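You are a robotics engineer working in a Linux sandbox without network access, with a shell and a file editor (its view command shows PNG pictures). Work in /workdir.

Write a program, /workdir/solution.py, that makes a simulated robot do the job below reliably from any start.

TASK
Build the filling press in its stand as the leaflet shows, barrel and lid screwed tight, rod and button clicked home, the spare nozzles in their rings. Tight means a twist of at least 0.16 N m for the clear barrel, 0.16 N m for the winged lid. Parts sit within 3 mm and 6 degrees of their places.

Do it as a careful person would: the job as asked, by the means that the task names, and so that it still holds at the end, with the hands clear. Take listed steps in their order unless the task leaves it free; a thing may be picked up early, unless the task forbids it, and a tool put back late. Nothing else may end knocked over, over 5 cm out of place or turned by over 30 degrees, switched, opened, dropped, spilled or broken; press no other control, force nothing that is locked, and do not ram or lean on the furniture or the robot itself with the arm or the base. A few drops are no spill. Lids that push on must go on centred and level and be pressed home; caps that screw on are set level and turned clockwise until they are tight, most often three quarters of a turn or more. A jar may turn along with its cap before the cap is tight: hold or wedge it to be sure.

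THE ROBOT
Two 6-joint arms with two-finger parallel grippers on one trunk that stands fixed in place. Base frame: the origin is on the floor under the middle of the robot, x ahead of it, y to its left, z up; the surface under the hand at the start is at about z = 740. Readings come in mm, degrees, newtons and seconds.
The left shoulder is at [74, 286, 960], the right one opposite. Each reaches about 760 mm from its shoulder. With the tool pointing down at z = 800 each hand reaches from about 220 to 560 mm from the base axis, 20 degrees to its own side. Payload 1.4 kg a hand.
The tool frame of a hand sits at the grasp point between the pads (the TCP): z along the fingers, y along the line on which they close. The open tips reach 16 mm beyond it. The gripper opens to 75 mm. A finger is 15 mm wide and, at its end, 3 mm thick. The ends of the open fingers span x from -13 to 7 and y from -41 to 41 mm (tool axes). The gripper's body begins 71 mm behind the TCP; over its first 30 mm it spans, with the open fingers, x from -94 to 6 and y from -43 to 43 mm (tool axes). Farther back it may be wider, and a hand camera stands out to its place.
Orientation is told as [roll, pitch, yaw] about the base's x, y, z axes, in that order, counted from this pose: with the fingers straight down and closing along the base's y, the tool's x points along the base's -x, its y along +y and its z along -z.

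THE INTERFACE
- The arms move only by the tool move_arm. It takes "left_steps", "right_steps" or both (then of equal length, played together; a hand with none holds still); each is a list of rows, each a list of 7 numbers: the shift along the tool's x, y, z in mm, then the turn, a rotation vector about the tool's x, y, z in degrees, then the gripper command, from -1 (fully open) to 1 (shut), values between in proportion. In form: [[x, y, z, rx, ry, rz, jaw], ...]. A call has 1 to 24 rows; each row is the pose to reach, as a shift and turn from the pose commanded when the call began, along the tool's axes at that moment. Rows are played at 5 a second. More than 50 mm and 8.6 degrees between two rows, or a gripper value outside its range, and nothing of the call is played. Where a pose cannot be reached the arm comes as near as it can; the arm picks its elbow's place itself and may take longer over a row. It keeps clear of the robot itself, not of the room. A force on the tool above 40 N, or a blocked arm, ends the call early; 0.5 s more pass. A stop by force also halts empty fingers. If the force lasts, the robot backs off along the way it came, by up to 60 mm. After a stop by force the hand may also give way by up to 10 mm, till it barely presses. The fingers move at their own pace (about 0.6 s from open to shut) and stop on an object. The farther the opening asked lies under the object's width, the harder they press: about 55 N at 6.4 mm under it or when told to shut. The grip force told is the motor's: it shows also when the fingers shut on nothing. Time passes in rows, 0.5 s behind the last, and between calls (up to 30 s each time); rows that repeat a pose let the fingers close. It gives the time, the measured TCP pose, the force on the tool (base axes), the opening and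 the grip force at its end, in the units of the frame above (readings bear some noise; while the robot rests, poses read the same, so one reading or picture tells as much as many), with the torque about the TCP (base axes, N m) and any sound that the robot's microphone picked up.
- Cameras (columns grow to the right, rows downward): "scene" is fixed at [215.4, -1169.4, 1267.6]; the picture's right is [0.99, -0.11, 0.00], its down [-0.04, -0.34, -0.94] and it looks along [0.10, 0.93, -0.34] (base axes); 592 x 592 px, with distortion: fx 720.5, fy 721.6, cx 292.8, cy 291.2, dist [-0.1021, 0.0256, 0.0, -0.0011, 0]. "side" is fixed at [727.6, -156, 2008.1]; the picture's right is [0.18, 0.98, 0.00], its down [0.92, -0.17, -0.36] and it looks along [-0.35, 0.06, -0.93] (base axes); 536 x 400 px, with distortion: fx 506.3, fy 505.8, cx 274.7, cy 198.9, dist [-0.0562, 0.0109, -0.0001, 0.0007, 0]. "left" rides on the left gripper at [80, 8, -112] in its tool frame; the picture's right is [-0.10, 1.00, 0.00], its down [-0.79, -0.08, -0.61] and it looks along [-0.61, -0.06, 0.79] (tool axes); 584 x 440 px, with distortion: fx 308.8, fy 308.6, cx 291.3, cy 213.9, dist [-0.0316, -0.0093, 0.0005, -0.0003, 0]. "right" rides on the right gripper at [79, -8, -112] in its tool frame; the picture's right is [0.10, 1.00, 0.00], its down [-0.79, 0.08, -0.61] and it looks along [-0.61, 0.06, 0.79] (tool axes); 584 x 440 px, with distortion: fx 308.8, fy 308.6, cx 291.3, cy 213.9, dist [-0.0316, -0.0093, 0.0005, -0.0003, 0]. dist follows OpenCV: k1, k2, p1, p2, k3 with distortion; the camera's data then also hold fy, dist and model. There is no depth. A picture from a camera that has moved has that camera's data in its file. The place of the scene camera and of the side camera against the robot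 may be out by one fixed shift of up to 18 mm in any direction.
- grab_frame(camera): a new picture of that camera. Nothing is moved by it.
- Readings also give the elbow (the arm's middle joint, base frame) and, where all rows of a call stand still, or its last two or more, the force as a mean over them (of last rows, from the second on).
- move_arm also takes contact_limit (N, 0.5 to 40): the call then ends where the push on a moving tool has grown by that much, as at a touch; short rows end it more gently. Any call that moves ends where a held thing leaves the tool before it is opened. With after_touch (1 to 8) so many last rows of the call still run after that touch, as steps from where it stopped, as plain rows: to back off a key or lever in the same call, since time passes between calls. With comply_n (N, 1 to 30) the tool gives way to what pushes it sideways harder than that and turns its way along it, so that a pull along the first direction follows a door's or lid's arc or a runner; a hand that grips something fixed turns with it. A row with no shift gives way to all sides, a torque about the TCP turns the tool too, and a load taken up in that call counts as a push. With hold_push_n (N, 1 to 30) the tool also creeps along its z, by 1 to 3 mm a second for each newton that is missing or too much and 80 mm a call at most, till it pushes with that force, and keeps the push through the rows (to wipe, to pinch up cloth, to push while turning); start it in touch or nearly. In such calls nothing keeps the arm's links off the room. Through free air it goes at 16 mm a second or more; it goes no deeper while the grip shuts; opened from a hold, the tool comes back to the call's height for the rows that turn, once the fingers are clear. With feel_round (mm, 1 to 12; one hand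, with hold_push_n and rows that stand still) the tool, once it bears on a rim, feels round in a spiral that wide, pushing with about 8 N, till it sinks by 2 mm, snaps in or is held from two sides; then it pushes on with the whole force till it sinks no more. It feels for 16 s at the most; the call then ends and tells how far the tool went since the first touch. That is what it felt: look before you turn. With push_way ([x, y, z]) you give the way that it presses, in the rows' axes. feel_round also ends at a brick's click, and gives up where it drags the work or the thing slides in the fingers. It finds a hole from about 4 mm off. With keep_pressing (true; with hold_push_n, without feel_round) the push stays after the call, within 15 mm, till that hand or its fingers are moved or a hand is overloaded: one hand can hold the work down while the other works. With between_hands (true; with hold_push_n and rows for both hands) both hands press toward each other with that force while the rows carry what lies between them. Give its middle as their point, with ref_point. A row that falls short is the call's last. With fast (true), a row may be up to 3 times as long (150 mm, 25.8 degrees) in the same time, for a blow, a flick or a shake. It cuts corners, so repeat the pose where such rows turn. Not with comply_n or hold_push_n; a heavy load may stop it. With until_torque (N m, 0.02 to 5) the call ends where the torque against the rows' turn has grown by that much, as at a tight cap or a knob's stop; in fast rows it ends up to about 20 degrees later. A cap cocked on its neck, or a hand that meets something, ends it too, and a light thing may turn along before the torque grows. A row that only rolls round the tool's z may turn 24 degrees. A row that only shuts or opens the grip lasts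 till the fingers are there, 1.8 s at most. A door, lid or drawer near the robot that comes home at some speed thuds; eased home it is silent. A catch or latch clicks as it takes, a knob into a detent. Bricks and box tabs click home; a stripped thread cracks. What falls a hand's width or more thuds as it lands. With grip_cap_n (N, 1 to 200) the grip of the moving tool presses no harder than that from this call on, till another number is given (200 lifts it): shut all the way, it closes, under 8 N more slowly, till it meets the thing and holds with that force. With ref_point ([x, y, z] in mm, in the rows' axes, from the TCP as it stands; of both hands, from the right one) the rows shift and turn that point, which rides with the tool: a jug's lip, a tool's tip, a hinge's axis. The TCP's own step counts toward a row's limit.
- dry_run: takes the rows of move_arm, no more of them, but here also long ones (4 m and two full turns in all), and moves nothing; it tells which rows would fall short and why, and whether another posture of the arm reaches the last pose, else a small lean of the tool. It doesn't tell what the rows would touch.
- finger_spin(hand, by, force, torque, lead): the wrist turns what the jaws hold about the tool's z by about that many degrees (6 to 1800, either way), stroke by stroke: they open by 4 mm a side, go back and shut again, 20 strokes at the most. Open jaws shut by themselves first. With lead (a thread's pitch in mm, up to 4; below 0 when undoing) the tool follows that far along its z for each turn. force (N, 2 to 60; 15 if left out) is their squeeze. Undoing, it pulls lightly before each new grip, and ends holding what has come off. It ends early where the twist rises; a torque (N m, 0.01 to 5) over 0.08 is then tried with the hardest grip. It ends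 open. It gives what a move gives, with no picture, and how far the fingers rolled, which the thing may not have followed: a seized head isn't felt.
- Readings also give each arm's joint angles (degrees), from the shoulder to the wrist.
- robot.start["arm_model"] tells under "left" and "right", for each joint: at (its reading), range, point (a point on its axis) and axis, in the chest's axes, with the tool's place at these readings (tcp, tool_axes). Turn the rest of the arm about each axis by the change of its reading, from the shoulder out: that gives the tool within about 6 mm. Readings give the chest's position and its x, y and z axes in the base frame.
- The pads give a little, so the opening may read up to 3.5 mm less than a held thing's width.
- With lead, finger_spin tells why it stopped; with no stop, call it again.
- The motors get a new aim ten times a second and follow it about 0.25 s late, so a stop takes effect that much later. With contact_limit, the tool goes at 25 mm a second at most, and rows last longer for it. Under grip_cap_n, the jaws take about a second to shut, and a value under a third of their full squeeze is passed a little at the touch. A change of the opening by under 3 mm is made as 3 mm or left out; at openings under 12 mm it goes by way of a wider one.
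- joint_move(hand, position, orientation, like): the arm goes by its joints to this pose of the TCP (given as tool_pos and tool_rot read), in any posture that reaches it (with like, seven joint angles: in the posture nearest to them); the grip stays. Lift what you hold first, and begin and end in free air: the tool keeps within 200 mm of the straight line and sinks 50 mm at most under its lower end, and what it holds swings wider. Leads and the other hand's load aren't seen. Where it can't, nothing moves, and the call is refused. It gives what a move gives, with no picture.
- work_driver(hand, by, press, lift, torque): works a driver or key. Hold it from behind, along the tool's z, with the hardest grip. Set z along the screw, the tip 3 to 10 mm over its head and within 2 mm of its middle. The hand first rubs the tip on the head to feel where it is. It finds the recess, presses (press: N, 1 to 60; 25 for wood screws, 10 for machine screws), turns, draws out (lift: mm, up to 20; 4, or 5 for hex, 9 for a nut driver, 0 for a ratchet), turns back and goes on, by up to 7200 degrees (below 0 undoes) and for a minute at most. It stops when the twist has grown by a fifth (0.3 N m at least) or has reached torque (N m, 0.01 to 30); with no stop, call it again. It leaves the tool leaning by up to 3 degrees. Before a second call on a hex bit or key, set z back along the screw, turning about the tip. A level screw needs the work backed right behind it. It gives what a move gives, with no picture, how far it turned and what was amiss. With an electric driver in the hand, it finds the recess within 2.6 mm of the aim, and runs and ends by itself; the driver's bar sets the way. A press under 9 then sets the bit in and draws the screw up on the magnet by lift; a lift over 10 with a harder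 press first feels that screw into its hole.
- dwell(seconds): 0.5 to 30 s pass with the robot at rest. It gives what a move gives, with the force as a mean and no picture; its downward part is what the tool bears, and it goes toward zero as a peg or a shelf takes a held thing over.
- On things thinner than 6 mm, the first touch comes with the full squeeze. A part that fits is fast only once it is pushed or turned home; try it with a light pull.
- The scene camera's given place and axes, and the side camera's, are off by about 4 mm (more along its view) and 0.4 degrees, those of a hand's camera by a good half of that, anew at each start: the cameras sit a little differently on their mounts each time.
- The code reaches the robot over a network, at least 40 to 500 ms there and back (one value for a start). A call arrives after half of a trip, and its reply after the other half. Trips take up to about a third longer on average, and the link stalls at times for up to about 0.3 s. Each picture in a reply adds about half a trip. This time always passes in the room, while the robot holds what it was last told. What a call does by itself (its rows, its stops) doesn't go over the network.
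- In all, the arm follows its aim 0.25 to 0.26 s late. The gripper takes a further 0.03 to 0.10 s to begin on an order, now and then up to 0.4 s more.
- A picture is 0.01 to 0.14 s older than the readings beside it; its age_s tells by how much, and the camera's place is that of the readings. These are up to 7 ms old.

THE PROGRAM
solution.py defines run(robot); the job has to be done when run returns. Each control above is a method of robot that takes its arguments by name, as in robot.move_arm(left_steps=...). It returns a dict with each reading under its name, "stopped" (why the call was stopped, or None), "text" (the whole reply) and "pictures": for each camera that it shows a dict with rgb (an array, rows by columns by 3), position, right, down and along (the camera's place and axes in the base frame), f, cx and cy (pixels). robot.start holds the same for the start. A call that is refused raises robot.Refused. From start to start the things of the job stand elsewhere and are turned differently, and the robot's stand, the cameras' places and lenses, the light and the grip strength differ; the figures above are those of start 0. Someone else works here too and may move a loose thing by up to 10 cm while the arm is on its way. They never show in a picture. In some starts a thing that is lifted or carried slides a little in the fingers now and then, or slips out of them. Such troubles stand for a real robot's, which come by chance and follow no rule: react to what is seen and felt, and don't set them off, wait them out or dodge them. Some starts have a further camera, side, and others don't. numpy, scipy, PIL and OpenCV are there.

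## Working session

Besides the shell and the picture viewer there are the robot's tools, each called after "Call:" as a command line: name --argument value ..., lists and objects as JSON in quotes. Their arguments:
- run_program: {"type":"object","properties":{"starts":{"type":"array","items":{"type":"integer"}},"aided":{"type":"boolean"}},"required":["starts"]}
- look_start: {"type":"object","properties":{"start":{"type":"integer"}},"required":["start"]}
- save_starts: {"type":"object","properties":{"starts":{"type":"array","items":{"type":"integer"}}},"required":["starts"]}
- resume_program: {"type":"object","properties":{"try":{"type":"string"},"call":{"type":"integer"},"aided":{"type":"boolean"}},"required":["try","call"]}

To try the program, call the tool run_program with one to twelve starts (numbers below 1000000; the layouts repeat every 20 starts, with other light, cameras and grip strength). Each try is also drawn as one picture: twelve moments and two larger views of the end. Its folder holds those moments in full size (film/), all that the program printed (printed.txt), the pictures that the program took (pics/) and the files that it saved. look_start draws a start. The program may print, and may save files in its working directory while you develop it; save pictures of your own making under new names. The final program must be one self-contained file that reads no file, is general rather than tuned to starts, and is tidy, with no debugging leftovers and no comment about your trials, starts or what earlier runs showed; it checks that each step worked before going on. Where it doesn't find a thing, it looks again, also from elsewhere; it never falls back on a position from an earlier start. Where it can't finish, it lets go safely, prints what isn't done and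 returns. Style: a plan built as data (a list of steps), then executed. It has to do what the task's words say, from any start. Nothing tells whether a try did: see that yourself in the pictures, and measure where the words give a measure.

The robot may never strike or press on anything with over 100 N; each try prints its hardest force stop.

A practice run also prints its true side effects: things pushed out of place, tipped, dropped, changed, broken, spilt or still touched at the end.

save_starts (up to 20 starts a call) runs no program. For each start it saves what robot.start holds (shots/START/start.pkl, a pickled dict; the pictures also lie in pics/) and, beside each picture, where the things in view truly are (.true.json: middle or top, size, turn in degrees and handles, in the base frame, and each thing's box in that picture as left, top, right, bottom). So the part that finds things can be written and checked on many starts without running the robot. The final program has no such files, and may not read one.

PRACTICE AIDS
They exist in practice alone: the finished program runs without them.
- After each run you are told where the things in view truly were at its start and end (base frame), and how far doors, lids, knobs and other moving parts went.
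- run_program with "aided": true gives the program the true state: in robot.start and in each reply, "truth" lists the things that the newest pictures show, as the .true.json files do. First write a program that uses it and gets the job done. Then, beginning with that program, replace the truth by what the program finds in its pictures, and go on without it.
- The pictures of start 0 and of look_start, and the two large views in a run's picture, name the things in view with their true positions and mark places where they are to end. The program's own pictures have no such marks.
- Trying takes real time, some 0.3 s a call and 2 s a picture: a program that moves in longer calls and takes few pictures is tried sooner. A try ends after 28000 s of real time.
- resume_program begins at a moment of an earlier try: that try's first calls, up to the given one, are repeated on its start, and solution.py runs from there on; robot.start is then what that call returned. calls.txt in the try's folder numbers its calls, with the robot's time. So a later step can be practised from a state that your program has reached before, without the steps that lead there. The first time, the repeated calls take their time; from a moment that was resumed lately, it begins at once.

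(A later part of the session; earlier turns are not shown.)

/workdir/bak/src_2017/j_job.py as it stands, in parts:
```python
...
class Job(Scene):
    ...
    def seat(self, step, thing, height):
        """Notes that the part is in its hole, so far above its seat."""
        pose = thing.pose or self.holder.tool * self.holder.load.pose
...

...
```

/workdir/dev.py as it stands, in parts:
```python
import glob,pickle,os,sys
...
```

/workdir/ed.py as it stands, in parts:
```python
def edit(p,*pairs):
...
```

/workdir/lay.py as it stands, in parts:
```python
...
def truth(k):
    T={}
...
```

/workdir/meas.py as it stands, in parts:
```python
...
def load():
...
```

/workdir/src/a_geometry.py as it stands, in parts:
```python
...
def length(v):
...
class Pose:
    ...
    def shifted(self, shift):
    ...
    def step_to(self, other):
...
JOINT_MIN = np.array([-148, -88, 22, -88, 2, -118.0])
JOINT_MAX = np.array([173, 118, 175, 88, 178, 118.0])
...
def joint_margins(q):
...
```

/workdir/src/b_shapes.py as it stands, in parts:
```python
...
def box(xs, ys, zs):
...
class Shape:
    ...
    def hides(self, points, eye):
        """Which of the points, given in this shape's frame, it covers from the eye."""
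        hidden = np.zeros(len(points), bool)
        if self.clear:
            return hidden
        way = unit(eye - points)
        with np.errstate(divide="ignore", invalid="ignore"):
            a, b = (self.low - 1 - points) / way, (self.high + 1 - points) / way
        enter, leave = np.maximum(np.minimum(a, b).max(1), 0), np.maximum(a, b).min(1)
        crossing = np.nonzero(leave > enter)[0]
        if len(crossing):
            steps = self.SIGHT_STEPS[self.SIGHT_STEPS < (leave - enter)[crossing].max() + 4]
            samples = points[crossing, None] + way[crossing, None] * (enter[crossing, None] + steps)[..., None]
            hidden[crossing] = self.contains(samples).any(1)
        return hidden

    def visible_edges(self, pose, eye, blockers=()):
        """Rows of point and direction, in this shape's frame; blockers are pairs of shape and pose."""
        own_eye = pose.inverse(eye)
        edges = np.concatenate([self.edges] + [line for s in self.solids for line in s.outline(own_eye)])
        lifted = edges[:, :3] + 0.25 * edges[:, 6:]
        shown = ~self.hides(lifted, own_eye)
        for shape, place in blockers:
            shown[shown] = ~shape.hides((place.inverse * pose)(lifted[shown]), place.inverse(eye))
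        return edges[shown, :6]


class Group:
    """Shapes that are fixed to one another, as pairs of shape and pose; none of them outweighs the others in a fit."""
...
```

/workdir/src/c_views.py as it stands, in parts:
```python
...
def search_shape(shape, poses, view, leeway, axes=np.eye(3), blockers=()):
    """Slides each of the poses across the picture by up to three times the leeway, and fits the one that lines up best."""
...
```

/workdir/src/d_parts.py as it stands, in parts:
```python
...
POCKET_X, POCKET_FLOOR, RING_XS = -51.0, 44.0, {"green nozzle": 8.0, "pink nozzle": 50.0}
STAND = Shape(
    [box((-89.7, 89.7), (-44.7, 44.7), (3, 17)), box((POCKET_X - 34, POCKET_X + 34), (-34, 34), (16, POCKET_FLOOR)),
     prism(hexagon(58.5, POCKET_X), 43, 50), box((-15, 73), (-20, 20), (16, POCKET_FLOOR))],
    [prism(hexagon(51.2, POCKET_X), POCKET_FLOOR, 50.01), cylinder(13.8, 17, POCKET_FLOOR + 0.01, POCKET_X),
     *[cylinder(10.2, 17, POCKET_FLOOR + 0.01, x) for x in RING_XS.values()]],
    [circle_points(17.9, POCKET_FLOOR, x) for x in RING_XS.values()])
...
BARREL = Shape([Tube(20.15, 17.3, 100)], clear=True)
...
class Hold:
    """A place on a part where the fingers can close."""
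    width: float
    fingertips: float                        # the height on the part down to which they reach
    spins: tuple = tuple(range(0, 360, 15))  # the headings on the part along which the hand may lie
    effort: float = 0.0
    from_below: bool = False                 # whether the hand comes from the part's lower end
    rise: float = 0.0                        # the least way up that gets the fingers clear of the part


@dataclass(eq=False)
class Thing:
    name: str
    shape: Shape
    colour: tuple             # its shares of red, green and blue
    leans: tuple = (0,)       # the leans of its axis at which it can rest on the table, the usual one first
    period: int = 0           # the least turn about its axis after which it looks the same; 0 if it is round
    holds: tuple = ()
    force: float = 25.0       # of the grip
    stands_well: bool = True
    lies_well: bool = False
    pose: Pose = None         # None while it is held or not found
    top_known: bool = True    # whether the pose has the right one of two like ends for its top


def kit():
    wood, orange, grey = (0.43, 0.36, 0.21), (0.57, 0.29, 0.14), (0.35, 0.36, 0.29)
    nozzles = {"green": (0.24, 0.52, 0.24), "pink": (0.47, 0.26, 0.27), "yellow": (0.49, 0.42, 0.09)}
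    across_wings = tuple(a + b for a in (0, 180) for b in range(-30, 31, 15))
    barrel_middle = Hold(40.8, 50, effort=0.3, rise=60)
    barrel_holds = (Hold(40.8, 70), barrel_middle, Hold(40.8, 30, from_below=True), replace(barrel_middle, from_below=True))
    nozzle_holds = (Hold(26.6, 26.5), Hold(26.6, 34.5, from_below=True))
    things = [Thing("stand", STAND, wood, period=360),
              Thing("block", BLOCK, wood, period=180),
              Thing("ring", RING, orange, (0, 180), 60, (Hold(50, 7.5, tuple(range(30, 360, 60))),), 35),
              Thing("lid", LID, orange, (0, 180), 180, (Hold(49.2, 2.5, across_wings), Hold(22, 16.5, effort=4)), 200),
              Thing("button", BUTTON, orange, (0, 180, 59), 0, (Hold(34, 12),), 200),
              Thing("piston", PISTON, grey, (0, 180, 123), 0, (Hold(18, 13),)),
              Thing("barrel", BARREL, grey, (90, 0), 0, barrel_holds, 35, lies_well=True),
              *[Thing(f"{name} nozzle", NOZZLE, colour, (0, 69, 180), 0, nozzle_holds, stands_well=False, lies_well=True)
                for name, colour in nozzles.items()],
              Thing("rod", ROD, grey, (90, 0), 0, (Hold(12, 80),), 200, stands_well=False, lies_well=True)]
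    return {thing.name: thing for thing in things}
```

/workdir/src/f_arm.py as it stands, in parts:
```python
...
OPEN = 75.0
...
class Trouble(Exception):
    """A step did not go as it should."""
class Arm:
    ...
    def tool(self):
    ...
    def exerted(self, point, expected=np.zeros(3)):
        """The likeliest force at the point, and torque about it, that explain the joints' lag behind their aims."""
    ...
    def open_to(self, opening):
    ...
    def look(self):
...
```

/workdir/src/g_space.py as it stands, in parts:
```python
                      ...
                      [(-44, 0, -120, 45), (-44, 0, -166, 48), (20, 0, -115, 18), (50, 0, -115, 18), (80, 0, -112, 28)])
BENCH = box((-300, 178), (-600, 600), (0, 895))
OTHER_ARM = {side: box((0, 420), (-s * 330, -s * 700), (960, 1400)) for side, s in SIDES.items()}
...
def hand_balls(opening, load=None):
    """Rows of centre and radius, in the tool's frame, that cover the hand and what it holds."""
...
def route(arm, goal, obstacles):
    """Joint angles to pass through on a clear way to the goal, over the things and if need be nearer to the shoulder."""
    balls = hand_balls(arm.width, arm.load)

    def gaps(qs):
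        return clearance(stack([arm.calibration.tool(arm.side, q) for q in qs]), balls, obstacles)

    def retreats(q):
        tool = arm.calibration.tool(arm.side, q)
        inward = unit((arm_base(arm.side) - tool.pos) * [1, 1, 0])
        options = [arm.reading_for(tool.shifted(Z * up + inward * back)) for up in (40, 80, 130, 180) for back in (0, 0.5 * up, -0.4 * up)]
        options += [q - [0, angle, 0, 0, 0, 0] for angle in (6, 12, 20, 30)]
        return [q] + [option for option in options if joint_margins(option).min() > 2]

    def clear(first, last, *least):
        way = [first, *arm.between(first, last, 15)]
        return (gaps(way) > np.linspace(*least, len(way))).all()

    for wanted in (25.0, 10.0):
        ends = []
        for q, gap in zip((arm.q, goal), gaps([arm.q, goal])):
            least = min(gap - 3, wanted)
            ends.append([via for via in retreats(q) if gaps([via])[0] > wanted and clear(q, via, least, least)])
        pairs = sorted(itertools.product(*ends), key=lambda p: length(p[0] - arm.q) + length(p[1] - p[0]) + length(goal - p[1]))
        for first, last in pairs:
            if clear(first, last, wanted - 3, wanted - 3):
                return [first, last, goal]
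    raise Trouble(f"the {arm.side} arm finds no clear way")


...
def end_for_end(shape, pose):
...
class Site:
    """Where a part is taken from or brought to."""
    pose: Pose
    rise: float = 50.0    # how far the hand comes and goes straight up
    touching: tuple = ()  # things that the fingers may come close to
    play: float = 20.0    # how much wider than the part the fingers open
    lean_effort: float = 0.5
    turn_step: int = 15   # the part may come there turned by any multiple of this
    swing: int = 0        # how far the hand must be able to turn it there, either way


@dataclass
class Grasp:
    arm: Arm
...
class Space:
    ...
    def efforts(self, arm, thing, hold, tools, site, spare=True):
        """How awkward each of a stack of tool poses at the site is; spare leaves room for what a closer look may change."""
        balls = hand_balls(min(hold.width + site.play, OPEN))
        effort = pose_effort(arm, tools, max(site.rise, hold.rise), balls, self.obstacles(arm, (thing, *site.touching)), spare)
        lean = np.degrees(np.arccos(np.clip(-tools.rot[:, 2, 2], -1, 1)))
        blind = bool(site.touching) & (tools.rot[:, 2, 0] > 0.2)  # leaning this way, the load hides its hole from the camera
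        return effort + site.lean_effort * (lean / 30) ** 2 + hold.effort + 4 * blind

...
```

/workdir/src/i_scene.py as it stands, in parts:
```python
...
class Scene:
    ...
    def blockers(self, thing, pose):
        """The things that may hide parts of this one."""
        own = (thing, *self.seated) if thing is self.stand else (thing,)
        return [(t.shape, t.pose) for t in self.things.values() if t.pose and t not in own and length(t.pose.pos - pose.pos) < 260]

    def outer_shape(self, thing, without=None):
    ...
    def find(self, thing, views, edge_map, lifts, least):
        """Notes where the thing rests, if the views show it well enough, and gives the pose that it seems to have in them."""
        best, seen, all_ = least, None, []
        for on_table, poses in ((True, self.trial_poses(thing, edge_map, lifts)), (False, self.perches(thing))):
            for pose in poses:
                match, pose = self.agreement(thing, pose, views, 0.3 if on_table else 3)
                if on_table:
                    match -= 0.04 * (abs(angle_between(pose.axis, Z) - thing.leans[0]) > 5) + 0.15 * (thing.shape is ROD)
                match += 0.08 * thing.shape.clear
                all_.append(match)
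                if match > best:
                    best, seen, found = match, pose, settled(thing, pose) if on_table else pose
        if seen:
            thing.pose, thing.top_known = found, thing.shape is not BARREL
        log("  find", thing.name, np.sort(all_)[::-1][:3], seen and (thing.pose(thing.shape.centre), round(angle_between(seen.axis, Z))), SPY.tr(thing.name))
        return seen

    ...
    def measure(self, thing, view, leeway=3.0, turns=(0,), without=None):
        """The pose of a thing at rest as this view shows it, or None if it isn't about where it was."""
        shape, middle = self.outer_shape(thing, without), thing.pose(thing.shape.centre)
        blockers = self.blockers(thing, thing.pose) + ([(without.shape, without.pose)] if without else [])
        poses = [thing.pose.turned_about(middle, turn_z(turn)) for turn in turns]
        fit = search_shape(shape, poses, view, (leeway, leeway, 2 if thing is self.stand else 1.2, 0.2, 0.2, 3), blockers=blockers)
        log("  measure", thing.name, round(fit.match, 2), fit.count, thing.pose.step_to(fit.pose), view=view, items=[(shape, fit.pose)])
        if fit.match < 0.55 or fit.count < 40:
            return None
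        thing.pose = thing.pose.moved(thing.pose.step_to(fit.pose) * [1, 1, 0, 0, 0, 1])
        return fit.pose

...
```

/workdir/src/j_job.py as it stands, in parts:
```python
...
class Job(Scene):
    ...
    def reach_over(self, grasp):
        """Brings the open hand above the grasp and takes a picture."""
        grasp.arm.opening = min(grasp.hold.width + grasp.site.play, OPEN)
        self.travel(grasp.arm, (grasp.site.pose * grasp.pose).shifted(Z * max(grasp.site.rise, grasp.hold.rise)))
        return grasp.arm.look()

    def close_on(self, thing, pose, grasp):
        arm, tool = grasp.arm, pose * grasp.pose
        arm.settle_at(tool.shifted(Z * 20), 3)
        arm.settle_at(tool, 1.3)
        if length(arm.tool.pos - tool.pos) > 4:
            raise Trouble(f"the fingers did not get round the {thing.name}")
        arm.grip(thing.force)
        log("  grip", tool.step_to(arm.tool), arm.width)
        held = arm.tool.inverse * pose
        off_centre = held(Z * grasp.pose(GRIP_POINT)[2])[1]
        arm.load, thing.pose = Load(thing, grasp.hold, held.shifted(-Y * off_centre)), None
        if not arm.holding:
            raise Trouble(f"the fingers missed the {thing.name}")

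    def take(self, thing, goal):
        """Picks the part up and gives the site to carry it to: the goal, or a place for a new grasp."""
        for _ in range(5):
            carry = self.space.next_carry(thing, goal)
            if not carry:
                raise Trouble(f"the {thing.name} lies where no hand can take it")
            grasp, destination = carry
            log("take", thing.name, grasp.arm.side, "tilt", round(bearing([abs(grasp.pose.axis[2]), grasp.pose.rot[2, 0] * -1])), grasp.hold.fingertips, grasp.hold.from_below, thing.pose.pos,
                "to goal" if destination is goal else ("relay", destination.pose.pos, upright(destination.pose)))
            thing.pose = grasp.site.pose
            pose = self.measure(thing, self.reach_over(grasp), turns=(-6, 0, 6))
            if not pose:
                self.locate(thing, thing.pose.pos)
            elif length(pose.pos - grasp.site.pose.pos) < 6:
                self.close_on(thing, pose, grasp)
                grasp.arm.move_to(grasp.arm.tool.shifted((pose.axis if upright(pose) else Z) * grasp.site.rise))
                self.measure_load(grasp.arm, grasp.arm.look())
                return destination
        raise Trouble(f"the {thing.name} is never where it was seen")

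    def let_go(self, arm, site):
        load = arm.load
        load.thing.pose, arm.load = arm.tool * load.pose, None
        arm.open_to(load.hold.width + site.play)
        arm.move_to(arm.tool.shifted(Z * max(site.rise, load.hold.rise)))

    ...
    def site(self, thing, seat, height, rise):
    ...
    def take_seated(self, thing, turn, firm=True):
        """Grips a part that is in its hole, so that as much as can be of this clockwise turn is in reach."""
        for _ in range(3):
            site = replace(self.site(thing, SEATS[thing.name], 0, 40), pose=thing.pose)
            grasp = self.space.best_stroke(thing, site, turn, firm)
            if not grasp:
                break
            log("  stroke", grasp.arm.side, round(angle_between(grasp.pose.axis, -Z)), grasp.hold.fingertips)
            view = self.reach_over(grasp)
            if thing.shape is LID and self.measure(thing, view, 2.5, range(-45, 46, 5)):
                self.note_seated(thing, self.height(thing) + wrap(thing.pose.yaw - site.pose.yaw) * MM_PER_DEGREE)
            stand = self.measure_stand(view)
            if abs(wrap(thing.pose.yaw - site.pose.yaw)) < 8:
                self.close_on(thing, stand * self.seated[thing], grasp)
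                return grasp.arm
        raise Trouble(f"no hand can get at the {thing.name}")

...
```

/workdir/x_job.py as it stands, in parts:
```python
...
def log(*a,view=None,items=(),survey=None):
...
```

```bash
cd /workdir && sed -n 251,470p src/j_job.py
```

```text
            stand = self.measure_stand(view)
            if abs(wrap(thing.pose.yaw - site.pose.yaw)) < 8:
                self.close_on(thing, stand * self.seated[thing], grasp)
                return grasp.arm
        raise Trouble(f"no hand can get at the {thing.name}")

    def release(self, thing):
        arm, seat = self.holder, SEATS[thing.name]
        if not seat.drops:
            arm.play([arm.q])
        self.let_go(arm, self.site(thing, seat, 0, 29 if thing.shape is PISTON else 40))
        self.note_seated(thing, self.height(thing))
        return arm

    def thread_poses(self, arm, start, angles):
        axis = (start * arm.load.pose).pos
        return [start.turned_about(axis, turn_z(-angle)).shifted(-Z * angle * MM_PER_DEGREE) for angle in angles]

    def room_to_turn(self, arm, way):
        """How far the arm can turn its seated load: clockwise if way is 1, anticlockwise if it is -1."""
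        thing, tools = arm.load.thing, self.thread_poses(arm, arm.loaded_tool(), way * np.arange(5, 211, 5))
        efforts = self.space.efforts(arm, thing, arm.load.hold, stack(tools), self.site(thing, SEATS[thing.name], 0, 40), spare=False)
        return 5.0 * np.cumprod(np.isfinite(efforts)).sum()

    def turn(self, arm, start, first, last, push):
        """Turns the load from one clockwise angle to another, counted from the start, and gives the twist that it then exerts."""
        thing, axis = arm.load.thing, (start * arm.load.pose).pos
        angles = np.linspace(first, last, 4 + int(abs(last - first) / 6))[1:]
        arm.play([arm.pressing_aim(tool, axis, -Z * push) for tool in self.thread_poses(arm, start, angles)])
        if thing in self.seated:
            self.seated[thing] = self.seated[thing].moved([0, 0, (first - last) * MM_PER_DEGREE, 0, 0, first - last])
        return -arm.exerted(axis, -Z * push)[5]

    def turns_left(self, thing):
        return self.height(thing) / MM_PER_DEGREE

    def tighten(self, arm):
        """Turns the seated load clockwise as far as the arm can, and tells whether it got tight."""
        thing, start, angle, twist, all_ = arm.load.thing, arm.loaded_tool(), 0.0, 0.0, []
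        room = self.room_to_turn(arm, 1)
        while twist < TIGHT_TWIST and angle < room:
            running = self.turns_left(thing) - LAST_TURN
            if running < 1 and arm.load.hold.effort > 1 and angle > 0:
                break
            step = min(3 if twist > RISING_TWIST and running < 1 else np.clip(running, 6, 45), room - angle)
            twist = self.turn(arm, start, angle, angle + step, FIRM_PUSH if running < 1 else LIGHT_PUSH)
            angle += step
            all_.append(twist)
        log("  turned", round(angle), "left", round(self.turns_left(thing)), np.array(all_))
        return twist >= TIGHT_TWIST

    def lift_off(self, arm, angles):
        """Turns the load through the angles, which free it from its thread, and lifts it; the ring must stay behind."""
        self.seated.pop(arm.load.thing, None)
        for _ in range(3):
            start = arm.loaded_tool()
            for first, last in zip((0, *angles), angles):
                log("  free", last, round(self.turn(arm, start, first, last, LIGHT_PUSH / 2), 2))
            free = arm.loaded_tool()
            arm.move_to(free.shifted(Z * 35), pace=6)
            if self.shown_seated(self.things["ring"], arm.look()):
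                return
            arm.settle_at(free.shifted(Z * 10))
            arm.move_to(free, pace=3)
            self.feel(arm, free, (free * arm.load.pose).pos, False, *SEARCHES[0])
            angles = (TRIAL_TURN, -TRIAL_TURN / 2)
        raise Trouble(f"the {arm.load.thing.name} does not come off")

    def shown_seated(self, thing, view):
        expected = self.measure_stand(view, without=thing) * self.seated[thing]
        fit = search_shape(thing.shape, [expected], view, (1, 1, 1, 1, 1, 10), blockers=self.blockers(thing, expected))
        log("  check", thing.name, round(fit.match, 2), fit.count, expected.step_to(fit.pose), view=view, items=[(thing.shape, fit.pose)])
        return fit.match > 0.55 and fit.count > 25 and length(fit.pose.pos - expected.pos) < 4 and angle_between(fit.pose.axis, Z) < 6

    def check(self, thing, arm):
        """Makes sure that the part is in its hole, if need be from other sides."""
        if self.shown_seated(thing, arm.look()):
            return
        for view in best_views(thing.pose.pos, self.overview, 3):
            if any(self.shown_seated(thing, v) for v in self.look_from([(view.side, self.calibration.tool(view.side, view.q))])):
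                return
        del self.seated[thing]
        self.locate(thing, thing.pose.pos)
        raise Trouble(f"the {thing.name} was not in its seat")

    # ------------------------------------------------------------ the steps of the plan

    def bring(self, thing):
        if thing not in self.seated:
            seat = SEATS[thing.name]
            self.insert(thing, seat)
            self.note_seated(thing, 0.0 if seat.drops else seat.rests)

    def set_in(self, thing):
        self.bring(thing)
        self.check(thing, self.release(thing) if self.holder else min(self.arms.values(), key=lambda arm: arm.parked))

    def try_thread(self, lid):
        """The barrel's ends look alike, but the lid's thread takes on only one: on the other the lid sinks right down."""
        barrel = self.things["barrel"]
        if not barrel.top_known:
            takes = self.insert(lid, LID_TRIAL) > THREAD / 2
            log("  thread takes", takes, SPY.tr("barrel"))
            self.lift_off(self.holder, (TRIAL_TURN, -TRIAL_TURN / 2))
            barrel.top_known = True
            if not takes:
                self.to_do[1:1] = TURNING_OVER
        if self.holder:
            self.put_down(self.holder)

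    def turn_over(self, thing):
        """Unscrews the part, stands it on the table and from now on takes its other end for the top."""
        thing.top_known = False
        while thing in self.seated:
            to_go = THREAD_TURN - self.turns_left(thing)
            arm = self.take_seated(thing, -to_go - THREAD_DOUBT)
            room = self.room_to_turn(arm, -1)
            if to_go + THREAD_DOUBT <= room or to_go <= THREAD_DOUBT + 1:
                self.lift_off(arm, (-min(to_go + THREAD_DOUBT, room),))
            else:
                start, angle = arm.loaded_tool(), min(room, to_go - THREAD_DOUBT)
                loosen = min(angle, 20) * (to_go > THREAD_TURN - 20)
                log("  loosen", self.turn(arm, start, 0, -loosen, HARD_PUSH) if loosen else "")
                log("  undo", angle, "of", to_go, self.turn(arm, start, -loosen, -angle, LIGHT_PUSH))
                self.release(thing)
        if self.holder:
            self.put_down(self.holder)
            thing.pose, thing.top_known = end_for_end(thing.shape, thing.pose), True

    def screw_tight(self, thing):
        self.bring(thing)
        for _ in range(30):
            to_go = self.turns_left(thing)
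            if to_go < -360:
                break
            tight = self.tighten(self.holder or self.take_seated(thing, max(to_go, 0) + 45, to_go < LAST_TURN + 10))
            arm = self.release(thing)
            if tight:
                self.note_seated(thing, 0.0)
                return self.check(thing, arm)
        raise Trouble(f"the {thing.name} does not get tight")

    def click_home(self, thing):
        self.bring(thing)
        arm = self.holder or self.take_seated(thing, 15)
        for force in CLICK_PUSHES:
            if not arm.clicked:
                self.push(arm, force)
                report(arm, self.stand.pose * self.seated[thing], f"{force} N")
        self.push(arm, LIGHT_PUSH)
        if not arm.clicked:
            raise Trouble(f"the {thing.name} does not click")
        self.note_seated(thing, 0.0)
        self.check(thing, self.release(thing))

    def recover(self):
        """Gets the hands into free air, and finds a part again that got away."""
        lost = None
        for arm in self.arms.values():
            if arm.parked and not arm.load:
                continue
            arm.play([arm.q] * 2)
            if arm.load and arm.load.thing in self.seated:
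                self.release(arm.load.thing)
            elif arm.load and not arm.holding:
                lost, arm.load.thing.pose, arm.load = arm.load.thing, arm.tool * arm.load.pose, None
            if not arm.load:
                arm.open_to(arm.width + 12)
            tools = [arm.tool.shifted(Z * up) for up in (50, 30, 15, 0)]
            arm.move_to(next((t for t in tools if joint_margins(arm.reading_for(t)).min() > 1), arm.tool))
            arm.take_aim()
        if lost:
            self.locate(lost, lost.pose.pos)

    def carry_out(self, action, name):
        for arm in self.arms.values():
            arm.heard = ""
        for attempt in range(ATTEMPTS):
            try:
                if attempt:
                    self.recover()
                return getattr(self, action)(self.things[name])
            except Trouble as trouble:
                print(f"{name}: {trouble}")
                log("TROUBLE", trouble)
        raise Trouble(f"the {name} could not be fitted")

    def work(self):
        while self.to_do:
            log("=====", *self.to_do[0])
            self.carry_out(*self.to_do[0])
            log("truth", SPY.tr(self.to_do[0][1]))
            self.to_do.pop(0)

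    def stand_clear(self):
        if self.holder and self.holder.load.thing in self.seated:
            self.release(self.holder.load.thing)
        elif self.holder:
            self.put_down(self.holder)
        for arm in self.arms.values():
            self.park(arm)


def run(robot):
    job = Job(robot)
    try:
        job.survey()
        job.work()
        print("The filling press is built.")
    except (Trouble, robot.Refused) as trouble:
        print(f"Stopped: {trouble}. Not done: {', '.join(' '.join(step).replace('_', ' ') for step in job.to_do)}.")
    try:
        job.stand_clear()
    except (Trouble, robot.Refused) as trouble:
        print(f"The hands could not be drawn back: {trouble}.")
```

```bash
cd /workdir && cat t21.py t20.py lay.py; ls runs | tail -20; python3 - <<'E'
from ed import *
edit('src/b_shapes.py',
("""        hidden = np.zeros(len(points), bool)
        if self.clear:
            return hidden
        way""","""        hidden = np.zeros(len(points), bool)
        way"""),
("shown = ~self.hides(lifted, own_eye)","shown = ~self.hides(lifted, own_eye) | self.clear"))
edit('src/d_parts.py',
("""    rise: float = 0.0                        # the least way up that gets the fingers clear of the part
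""","""    rise: float = 0.0                        # the least way up that gets the fingers clear of the part
    play: float = 20.0                       # how much wider than the part the fingers open at most
"""),
("(Hold(18, 13),)","(Hold(18, 14, play=11),)"))
edit('src/g_space.py',
("BENCH = box((-300, 178), (-600, 600), (0, 895))","BENCH = box((-300, 168), (-600, 600), (0, 872))"),
("return [q] + [option for option in options if joint_margins(option).min() > 2]","return [q, *np.clip(options, JOINT_MIN + 3, JOINT_MAX - 3)]"),
("for wanted in (25.0, 10.0):","for wanted in (25.0, 10.0, 5.0):"),
("""    swing: int = 0        # how far the hand must be able to turn it there, either way
""","""    swing: int = 0        # how far the hand must be able to turn it there, either way

    def opening(self, hold):
        return min(hold.width + min(self.play, hold.play), OPEN)
"""),
("hand_balls(min(hold.width + site.play, OPEN))","hand_balls(site.opening(hold))"))
edit('src/i_scene.py',
("""        \"\"\"The things that may hide parts of this one.\"\"\"
        own = (thing, *self.seated) if thing is self.stand else (thing,)
        return [(t.shape, t.pose) for t in self.things.values() if t.pose and t not in own and length(t.pose.pos - pose.pos) < 260]
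""","""        \"\"\"The things that may hide parts of this one; what has been fitted is looked at through the barrel.\"\"\"
        own = (thing, *self.seated) if thing is self.stand else (thing,)
        others = [t for t in self.things.values() if t.pose and t not in own and not (t.shape.clear and thing in self.brought)]
        return [(t.shape, t.pose) for t in others if length(t.pose.pos - pose.pos) < 260]
"""),
("""        if seen:
            thing.pose, thing.top_known = found, thing.shape is not BARREL
""","""        if seen:
            thing.note_found(found)
"""),
("2 if thing is self.stand else 1.2, 0.2","2 if thing is self.stand else 0.4 * leeway, 0.2"))
edit('src/d_parts.py',
("""    top_known: bool = True    # whether the pose has the right one of two like ends for its top
""","""    top_known: bool = True    # whether the pose has the right one of two like ends for its top

    def note_found(self, pose):
        \"\"\"The barrel's ends look alike: which is which stays known only if it is found as it was left.\"\"\"
        if self.shape is BARREL:
            middle, former = self.shape.centre, self.pose
            unmoved = bool(former) and length((former(middle) - pose(middle))[:2]) < 15 and abs(former.axis @ pose.axis) > 0.9
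            self.top_known &= unmoved
            if self.top_known and former.axis @ pose.axis < 0:
                pose = end_for_end(self.shape, pose)
        self.pose = pose
"""))
edit('src/j_job.py',
("grasp.arm.opening = min(grasp.hold.width + grasp.site.play, OPEN)","grasp.arm.opening = grasp.site.opening(grasp.hold)"),
("arm.open_to(load.hold.width + site.play)","arm.open_to(site.opening(load.hold))"),
("""            pose = self.measure(thing, self.reach_over(grasp), turns=(-6, 0, 6))
""","""            view = self.reach_over(grasp)
            pose = self.measure(thing, view, 3, (-6, 0, 6)) or self.measure(thing, view, 6, range(-18, 19, 6))
"""),
("""            raise Trouble(f"the fingers did not get round the {thing.name}")""","""            log("  off", tool.step_to(arm.tool), arm.exerted(arm.tool.pos)[:3], arm.aim - arm.q)
            raise Trouble(f"the fingers did not get round the {thing.name}")"""),
("""and lifts it; the ring must stay behind.""","""and lifts it; the rest must stay behind."""),
("""            if self.shown_seated(self.things["ring"], arm.look()):
                return
""","""            if not self.shown_risen(arm.look(), 35):
                return
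"""),
("""    def shown_seated(self, thing, view):
""","""    def shown_risen(self, view, rise):
        \"\"\"Whether the view shows the parts of the press that much above their seats rather than in them.\"\"\"
        press = Group([(thing.shape, seat) for thing, seat in self.seated.items() if seat.pos[0] == POCKET_X])
        stand = search_shape(STAND, [self.stand.pose], view, (2.5, 2.5, 2, 0.2, 0.2, 3), blockers=self.blockers(self.stand, self.stand.pose)).pose
        stayed, risen = (search_shape(press, [stand.shifted(Z * up)], view, (1, 1, 1, 1, 1, 0.5), blockers=[(STAND, stand)]) for up in (0, rise))
        log("  risen?", round(stayed.match, 2), stayed.count, round(risen.match, 2), risen.count, view=view, items=[(press, stayed.pose)])
        return risen.match > max(0.5, stayed.match + 0.1)

    def shown_seated(self, thing, view):
"""))
E
./mk.sh x_job.py
```

```text
from surv import *
import dev
def state(run,call=None):
    d='runs/'+run
    if call is None: call=max(int(os.path.basename(f)[2:-4]) for f in glob.glob(d+'/st*.pkl'))
    V,start,T=pickle.load(open(sorted(glob.glob(d+'/s[0-9]*.pkl'),key=lambda f:int(os.path.basename(f)[1:-4]))[0],'rb'))
    class R: pass
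    r=R(); r.start=start; dev.log=lambda *a,**k:None
    j=Job(r); S=pickle.load(open(f'{d}/st{call}.pkl','rb')); P=lambda p:p and Pose(*p)
    j.calibration.values=S['values']
    for n,p in S['poses'].items(): j.things[n].pose=P(p)
    j.seated.update({j.things[n]:P(p) for n,p in S['seated'].items()})
    j.things['barrel'].top_known=S['top']
    for s,(aim,op,load) in S['arms'].items():
        a=j.arms[s]; a.aim=a.q=aim; a.opening=a.width=op
        if load: t=j.things[load[0]]; a.load=Load(t,t.holds[load[1]],P(load[2])); a.width=a.load.hold.width
    j.space.leaflets=[Hull(c) for c in S['leaflets']]; j.space.known_table=Hull(S['table']); j.space.note_table()
    return j
def why(j,name):
    t=j.things[name]; site=Site(t.pose); print(name,t.pose(t.shape.centre),round(angle_between(t.pose.axis,Z)))
    for arm in j.arms.values():
      for hold in t.holds:
        spins=hold.spins if abs(site.pose.axis[2])>0.9 else (0,180)
        tools=site.pose*grasp_poses(hold,spins)
        for spare in (True,False):
            r=np.maximum(reach_effort(arm,tools,spare),reach_effort(arm,tools.shifted(Z*50),spare)); ok=np.isfinite(r)
            if ok.any():
                for play in (20,10):
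                    gap=clearance(Pose(tools.pos[ok],tools.rot[ok]),hand_balls(hold.width+play),j.space.obstacles(arm,(t,)),True)
                    k=np.nonzero(ok)[0][gap.argmax()]
                    print(' ',arm.side,hold.fingertips,'spare',spare,'play',play,'reach',ok.sum(),'best gap %.1f'%gap.max(),'tilt',TILTS[k//len(spins)],'spin',spins[k%len(spins)])
if __name__=='__main__':
    j=state(sys.argv[1])
    for n in sys.argv[2:]: why(j,n.replace('_',' '))
from surv import *
def job_from(run,call=75):
    V,start,T=loads(run,call)
    class R: pass
    r=R(); r.start=start
    import builtins
    g=globals(); import dev
    dev.log=lambda *a,**k:None
    class S: 
        def tr(s,n): return None
    dev.SPY=S()
    j=Job(r); j.look_from=lambda p:V
    ta=Arm.take_aim; Arm.take_aim=lambda s:None; j.locate=lambda *a:None
    j.survey(); Arm.take_aim=ta
    return j,V,T
if __name__=='__main__':
    j,V,T=job_from(sys.argv[1]); b=j.things['barrel']
    em=EdgeMap(V); res=sorted([j.agreement(b,p,V,0.3) for p in j.trial_poses(b,em,(-1,0,1))],key=lambda r:-r[0])
    print([round(r[0],2) for r in res[:4]]); P=res[0][1]; ims=[]
    for v in best_views(P(BARREL.centre),V,8):
        f=fit_shape(BARREL,P,[v],(1,1,1,.2,.2,1),reach=3); print(round(f.match,2),f.count,round(length(v.camera.pos-P.pos)))
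        im=fitto(overlay(v,[],crop=False,scale=1),10,10)
        ims.append(np.vstack([crop(v,P(BARREL.centre),65,300),cv2.resize(overlay(v,[(BARREL,f.pose)],scale=4,pad=12),(300,300))]))
    cv2.imwrite('v/s.png',np.hstack(ims[:4]))
from surv import *
def truth(k):
    T={}
    for f in glob.glob(f"shots/{k}/pics/*.true.json"):
        j=json.load(open(f)); j=j.get('things',j) if isinstance(j,dict) else j
        for t in j: T[NAMES.get(t['name'],t['name'])]=t
    return T
if __name__=='__main__':
    ims=[]
    for k in range(20):
        T=truth(k); im=np.full((330,400,3),255,np.uint8)
        px=lambda p:(np.array([200-p[1]/2.4+10,345-(p[0]-130)/2.3])).astype(int)
        for n,t in T.items():
            c=np.array(t['centre'],float); s=t.get('size',[20,20,20])
            col={'green nozzle':(0,160,0),'pink nozzle':(200,100,255),'yellow nozzle':(0,200,220),'ring':(0,80,220),'lid':(0,0,200),'button':(0,120,255),'piston':(120,0,120),'barrel':(200,150,0),'stand':(40,90,140),'block':(60,120,170),'rod':(0,0,0)}.get(n,(150,150,150))
            if n=='barrel': s=[100,41]
            pts=np.array([px(c+turn_z(t['yaw'])@[a*s[0]/2,b*s[1]/2,0]) for a,b in((1,1),(1,-1),(-1,-1),(-1,1))])
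            cv2.polylines(im,[pts],True,col,2 if col!=(150,150,150) else 1)
            if n=='stand': cv2.circle(im,tuple(px(c+turn_z(t['yaw'])@[-41,0,0]).tolist()),9,col,1)
            if t.get('tilt',0)>20 and n!='barrel' and col!=(150,150,150): cv2.putText(im,str(round(t['tilt'])),tuple(px(c).tolist()),0,.4,(0,0,0))
        for s in (1,-1): cv2.circle(im,tuple(px([150,300*s]).tolist()),4,(0,0,0),-1)
        cv2.putText(im,str(k),(3,14),0,.5,(0,0,0)); cv2.rectangle(im,(0,0),(399,329),(0,0,0))
        ims.append(im)
    cv2.imwrite('v/lay.png',np.vstack([np.hstack(ims[i:i+5]) for i in range(0,20,5)]))
    print(truth(2)['yellow nozzle'],truth(2)['leaflet'],truth(2)['barrel'])
028_start0
029_start0
029_start3
029_start5
029_start6
030_start0
031_start0
032_start0
033_start0
033_start3
033_start5
033_start6
034_start1
034_start10
034_start11
034_start2
034_start4
034_start7
034_start8
034_start9
```

```bash
cd /workdir && grep -n "note_found\|shown_risen\|def opening\|BENCH =" src/*.py && python3 -c "import ast;ast.parse(open('solution.py').read())" && cat surv.py dev.py | head -40; python3 t21.py 034_start9 green_nozzle pink_nozzle piston; python3 t21.py 034_start2 yellow_nozzle; python3 t21.py 034_start4 ring
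```

```text
src/d_parts.py:66:    def note_found(self, pose):
src/g_space.py:9:BENCH = box((-300, 168), (-600, 600), (0, 872))
src/g_space.py:145:    def opening(self, hold):
src/i_scene.py:126:            thing.note_found(found)
src/j_job.py:313:            if not self.shown_risen(arm.look(), 35):
src/j_job.py:321:    def shown_risen(self, view, rise):
from dev import *
import json,time
NAMES={'press stand':'stand','drying block':'block','nozzle ring':'ring','clear barrel':'barrel','plunger rod':'rod','winged lid':'lid','thumb button':'button','piston':'piston','green nozzle':'green nozzle','pink nozzle':'pink nozzle','yellow nozzle':'yellow nozzle'}
def rawsurvey(d):
    if os.path.exists(d+'/log.pkl'):
        start,log=pickle.load(open(d+'/log.pkl','rb')); T={}
        for r in [start]+[g for *_,g in log]:
            for t in r.get('truth',[]): T[NAMES.get(t['name'],t['name'])]=t
        R=[(s,inverse(s,read_pose(o,s)),g['pictures'][s]) for s,aim,o1,o,g in log]
    else: R,start,T=pickle.load(open(d+'/survey.pkl','rb'))
    if not T:
        for f in glob.glob(f"shots/{int(d.split('start')[1])%20}/pics/*.true.json"):
            j=json.load(open(f)); j=j.get('things',j) if isinstance(j,dict) else j
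            for t in j: T[NAMES.get(t['name'],t['name'])]=t
    cal=Calibration(start)
    return cal,[View(p,s,q,cal.camera(s,q)[0],gripper_shapes(cal.tool(s,q),75)) for s,q,p in R],T
def loadsurvey(d):
    cal,V,T=rawsurvey(d); f=d+'/cal2.pkl'
    if os.path.exists(f):
        cal.values,cal.information,cams,pts=pickle.load(open(f,'rb')); cal.prior=cal.values
        for v,c in zip(V,cams): v.move_to(Pose(*c))
    else:
        pts=cal.adjust_to_pictures(V); pickle.dump((cal.values,cal.information,[(v.camera.pos,v.camera.rot) for v in V],pts),open(f,'wb'))
    return cal,V,T,pts
def tmid(t): return np.array(t['centre'],float)+(turn_z(t['yaw'])@[10,0,0] if 'stand' in t['name'] else 0)
DIRS=[f'runs/012_start{k}' for k in range(10)]+['runs/015_start0','runs/020_start1','runs/020_start5']
def lying(shape,lean):
    p=Pose(rot=turn_y(lean)); pts=p(np.concatenate([s.corners for s in shape.solids])); c=p(shape.centre)
    return p.shifted([-c[0],-c[1],TABLE-pts[:,2].min()])
def yaws(p,period,step): return [p.turned_about(Z*0,turn_z(a)) for a in np.arange(0,period,step)]
def unpack(p):
    side,q,cam,bl,pic,png=p; pic=dict(pic,rgb=cv2.imdecode(png,1))
    return View(pic,side,q,Pose(*cam),[(s,Pose(*p)) for s,p in zip([PALM,FINGERS[-1],FINGERS[1]],bl)])
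def loads(run,call):
    V,start,T=pickle.load(open(f'runs/{run}/s{call}.pkl','rb')); return [unpack(v) for v in V],start,T
def crop(v,point,r=45,size=300):
    c=v.project(point); k=r*v.focal[0]/length(v.camera.pos-point)
    im=cv2.getRectSubPix(v.rgb,(int(2*k),int(2*k)),tuple(c.tolist()))[...,::-1]
    return cv2.rotate(cv2.resize((255*(im/255.)**.7).astype(np.uint8),(size,size),interpolation=cv2.INTER_CUBIC),cv2.ROTATE_180)
import glob,pickle,os,sys
green nozzle [206.88 186.03 759.  ] 0
  left 26.5 spare True play 20 reach 161 best gap 11.2 tilt -15 spin 30
  left 26.5 spare True play 10 reach 161 best gap 11.8 tilt -30 spin 60
  left 26.5 spare False play 20 reach 182 best gap 11.2 tilt -15 spin 30
  left 26.5 spare False play 10 reach 182 best gap 11.8 tilt -30 spin 60
  left 34.5 spare True play 20 reach 7 best gap -71.5 tilt 90 spin 75
  left 34.5 spare True play 10 reach 7 best gap -71.5 tilt 90 spin 75
  left 34.5 spare False play 20 reach 8 best gap -71.5 tilt 90 spin 75
  left 34.5 spare False play 10 reach 8 best gap -71.5 tilt 90 spin 75
  right 26.5 spare True play 20 reach 129 best gap 0.7 tilt 45 spin 135
  right 26.5 spare True play 10 reach 129 best gap 0.7 tilt 45 spin 135
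  right 26.5 spare False play 20 reach 140 best gap 0.7 tilt 45 spin 135
  right 26.5 spare False play 10 reach 140 best gap 0.7 tilt 45 spin 135
pink nozzle [189.7   25.53 759.  ] 0
  left 26.5 spare True play 20 reach 179 best gap 14.0 tilt -30 spin 0
  left 26.5 spare True play 10 reach 179 best gap 14.0 tilt -30 spin 0
  left 26.5 spare False play 20 reach 191 best gap 14.0 tilt -30 spin 0
  left 26.5 spare False play 10 reach 191 best gap 14.0 tilt -30 spin 0
  right 26.5 spare True play 20 reach 181 best gap 14.0 tilt -30 spin 0
  right 26.5 spare True play 10 reach 181 best gap 14.0 tilt -30 spin 0
  right 26.5 spare False play 20 reach 183 best gap 14.0 tilt -30 spin 0
  right 26.5 spare False play 10 reach 183 best gap 14.0 tilt -30 spin 0
piston [212.69 122.56 751.35] 0
  left 14 spare True play 20 reach 171 best gap 10.6 tilt -45 spin 300
  left 14 spare True play 10 reach 171 best gap 13.0 tilt -30 spin 300
  left 14 spare False play 20 reach 190 best gap 10.6 tilt -45 spin 300
  left 14 spare False play 10 reach 190 best gap 13.0 tilt -30 spin 300
  right 14 spare True play 20 reach 160 best gap 6.7 tilt 52 spin 120
  right 14 spare True play 10 reach 160 best gap 8.3 tilt -30 spin 315
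  right 14 spare False play 20 reach 166 best gap 6.7 tilt 52 spin 120
  right 14 spare False play 10 reach 166 best gap 8.3 tilt -30 spin 315
yellow nozzle [216.55  90.72 750.87] 69
  left 26.5 spare True play 20 reach 16 best gap -14.3 tilt -75 spin 180
  left 26.5 spare True play 10 reach 16 best gap -14.3 tilt -75 spin 180
  left 26.5 spare False play 20 reach 17 best gap -14.3 tilt -75 spin 180
  left 26.5 spare False play 10 reach 17 best gap -14.3 tilt -75 spin 180
  left 34.5 spare True play 20 reach 4 best gap -4.0 tilt 90 spin 0
  left 34.5 spare True play 10 reach 4 best gap -4.0 tilt 90 spin 0
  left 34.5 spare False play 20 reach 5 best gap -4.0 tilt 90 spin 0
  left 34.5 spare False play 10 reach 5 best gap -4.0 tilt 90 spin 0
  right 26.5 spare True play 20 reach 14 best gap -14.3 tilt -75 spin 180
  right 26.5 spare True play 10 reach 14 best gap -14.3 tilt -75 spin 180
  right 26.5 spare False play 20 reach 16 best gap -14.3 tilt -75 spin 180
  right 26.5 spare False play 10 reach 16 best gap -14.3 tilt -75 spin 180
  right 34.5 spare True play 20 reach 1 best gap -4.0 tilt 90 spin 0
  right 34.5 spare True play 10 reach 1 best gap -4.0 tilt 90 spin 0
  right 34.5 spare False play 20 reach 1 best gap -4.0 tilt 90 spin 0
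  right 34.5 spare False play 10 reach 1 best gap -4.0 tilt 90 spin 0
ring [751.64 -84.8  747.5 ] 0
  right 7.5 spare True play 20 reach 2 best gap -45.7 tilt 70 spin 30
  right 7.5 spare True play 10 reach 2 best gap -45.7 tilt 70 spin 30
  right 7.5 spare False play 20 reach 2 best gap -45.7 tilt 70 spin 30
  right 7.5 spare False play 10 reach 2 best gap -45.7 tilt 70 spin 30
```

```bash
cd /workdir && python3 lay.py >/dev/null; python3 - <<'E'
from lay import *
for k in range(20):
    T=truth(k); s=[]
    for n in ['stand','block','ring','lid','button','piston','barrel','green nozzle','pink nozzle','yellow nozzle','rod']:
        t=T.get(n)
        if t: s.append(f"{n[:3]}({t['centre'][0]:.0f},{t['centre'][1]:.0f}{',t%d'%t['tilt'] if t['tilt']>20 else ''})")
    print(k,' '.join(s))
E
```

```text
0 sta(446,-48) blo(242,14) rin(353,-226) lid(230,-279) but(329,-7) pis(510,-185) bar(517,-280,t90) gre(426,105) pin(250,192) yel(358,189) rod(227,-50)
1 sta(489,44) blo(240,96) rin(265,-79) lid(364,-193) but(524,228) pis(378,103) bar(504,-146,t90) gre(368,17) pin(379,206) yel(351,-82) rod(242,30)
2 sta(477,-115) blo(273,35) rin(382,-239) lid(233,-320) but(577,-86) pis(437,70) bar(357,-118,t90) gre(347,175) pin(347,40) yel(215,86,t69) rod(279,-31)
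3 sta(516,73) rin(451,-144) lid(312,-178) but(455,234) pis(479,-266) bar(618,-199,t90) gre(298,-84) pin(272,-19) yel(347,10) rod(337,81)
4 sta(667,38) blo(421,156) rin(768,-90) lid(545,68) but(429,-120) pis(583,167) bar(552,-180,t90) gre(401,-45) pin(521,156) yel(387,374) rod(406,92)
5 sta(577,-15) blo(383,154) rin(472,74) lid(385,-105) but(673,-97) pis(502,-185) bar(363,4,t90) gre(313,134) pin(608,182) yel(517,266) rod(393,89)
6 sta(531,63) blo(381,212) rin(416,78) lid(393,-119) but(453,405) pis(642,162) bar(573,-102,t90) gre(390,371) pin(412,-10) yel(444,228) rod(383,146)
7 sta(540,-41) blo(321,37) rin(530,126) lid(511,-209) but(425,-17) pis(431,-222) bar(306,-106,t90) gre(421,137) pin(500,228) yel(251,-53) rod(315,-29)
8 sta(367,-160) blo(436,70) rin(639,85) lid(560,-185) but(552,292) pis(363,77) bar(607,-92,t90) gre(421,236) pin(368,298) yel(448,177,t69) rod(430,4)
9 sta(495,94) blo(297,217) rin(427,377) lid(371,-129) but(373,21) pis(226,126) bar(532,-97,t90) gre(218,189) pin(204,29) yel(439,251) rod(300,151)
10 sta(531,39) blo(358,210) rin(587,298) lid(379,-122) but(624,83) pis(642,-173) bar(512,-134,t90) gre(427,72) pin(351,48) yel(423,222) rod(354,144)
11 sta(608,73) blo(365,204) rin(537,-185) lid(444,55) but(354,34) pis(649,-73) bar(505,-65,t90) gre(437,312) pin(446,233) yel(379,-144) rod(362,138)
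12 sta(474,155) blo(285,155) rin(404,-3) lid(309,-156) but(285,338) pis(290,2) bar(422,-139,t90) gre(476,25) pin(477,315) yel(204,314) rod(272,90)
13 sta(565,24) blo(344,129) rin(367,-98) lid(574,-262) but(444,-72) pis(275,-198) bar(544,-146,t90) gre(332,6) pin(283,-96) yel(276,132) rod(335,64)
14 sta(529,-6) rin(531,152) lid(566,-193) but(440,-103) pis(423,25) bar(254,-114,t90) gre(482,244) pin(312,2) yel(483,302) rod(317,120)
15 sta(575,-33) rin(496,125) lid(389,-245) but(439,7) pis(357,-110) bar(609,-234,t90) gre(432,-94) pin(485,-50) yel(486,232) rod(322,-29)
16 sta(473,-180) blo(300,125) rin(512,10) lid(201,-200) but(437,92) pis(254,-98) bar(337,-127,t90) gre(363,320) pin(288,-17) yel(411,208) rod(293,59)
17 sta(515,-19) blo(272,65) rin(332,-71) lid(283,-169) but(357,3) pis(366,-301) bar(495,-267,t90) gre(334,148) pin(227,-52) yel(332,58) rod(272,-1)
18 sta(550,-68) rin(558,182) lid(389,22) but(444,330) pis(428,-77) bar(436,-178,t90) gre(389,220) pin(270,-7) yel(507,100) rod(321,99)
19 sta(457,-29) blo(272,115) rin(314,-94) lid(273,-243) but(326,255) pis(366,32) bar(415,-218,t90) gre(381,244) pin(402,99) yel(430,172) rod(272,49)Traceback (most recent call last):
  File "/workdir/lay.py", line 25, in <module>
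    print(truth(2)['yellow nozzle'],truth(2)['leaflet'],truth(2)['barrel'])
                                    ~~~~~~~~^^^^^^^^^^^
KeyError: 'leaflet'
```

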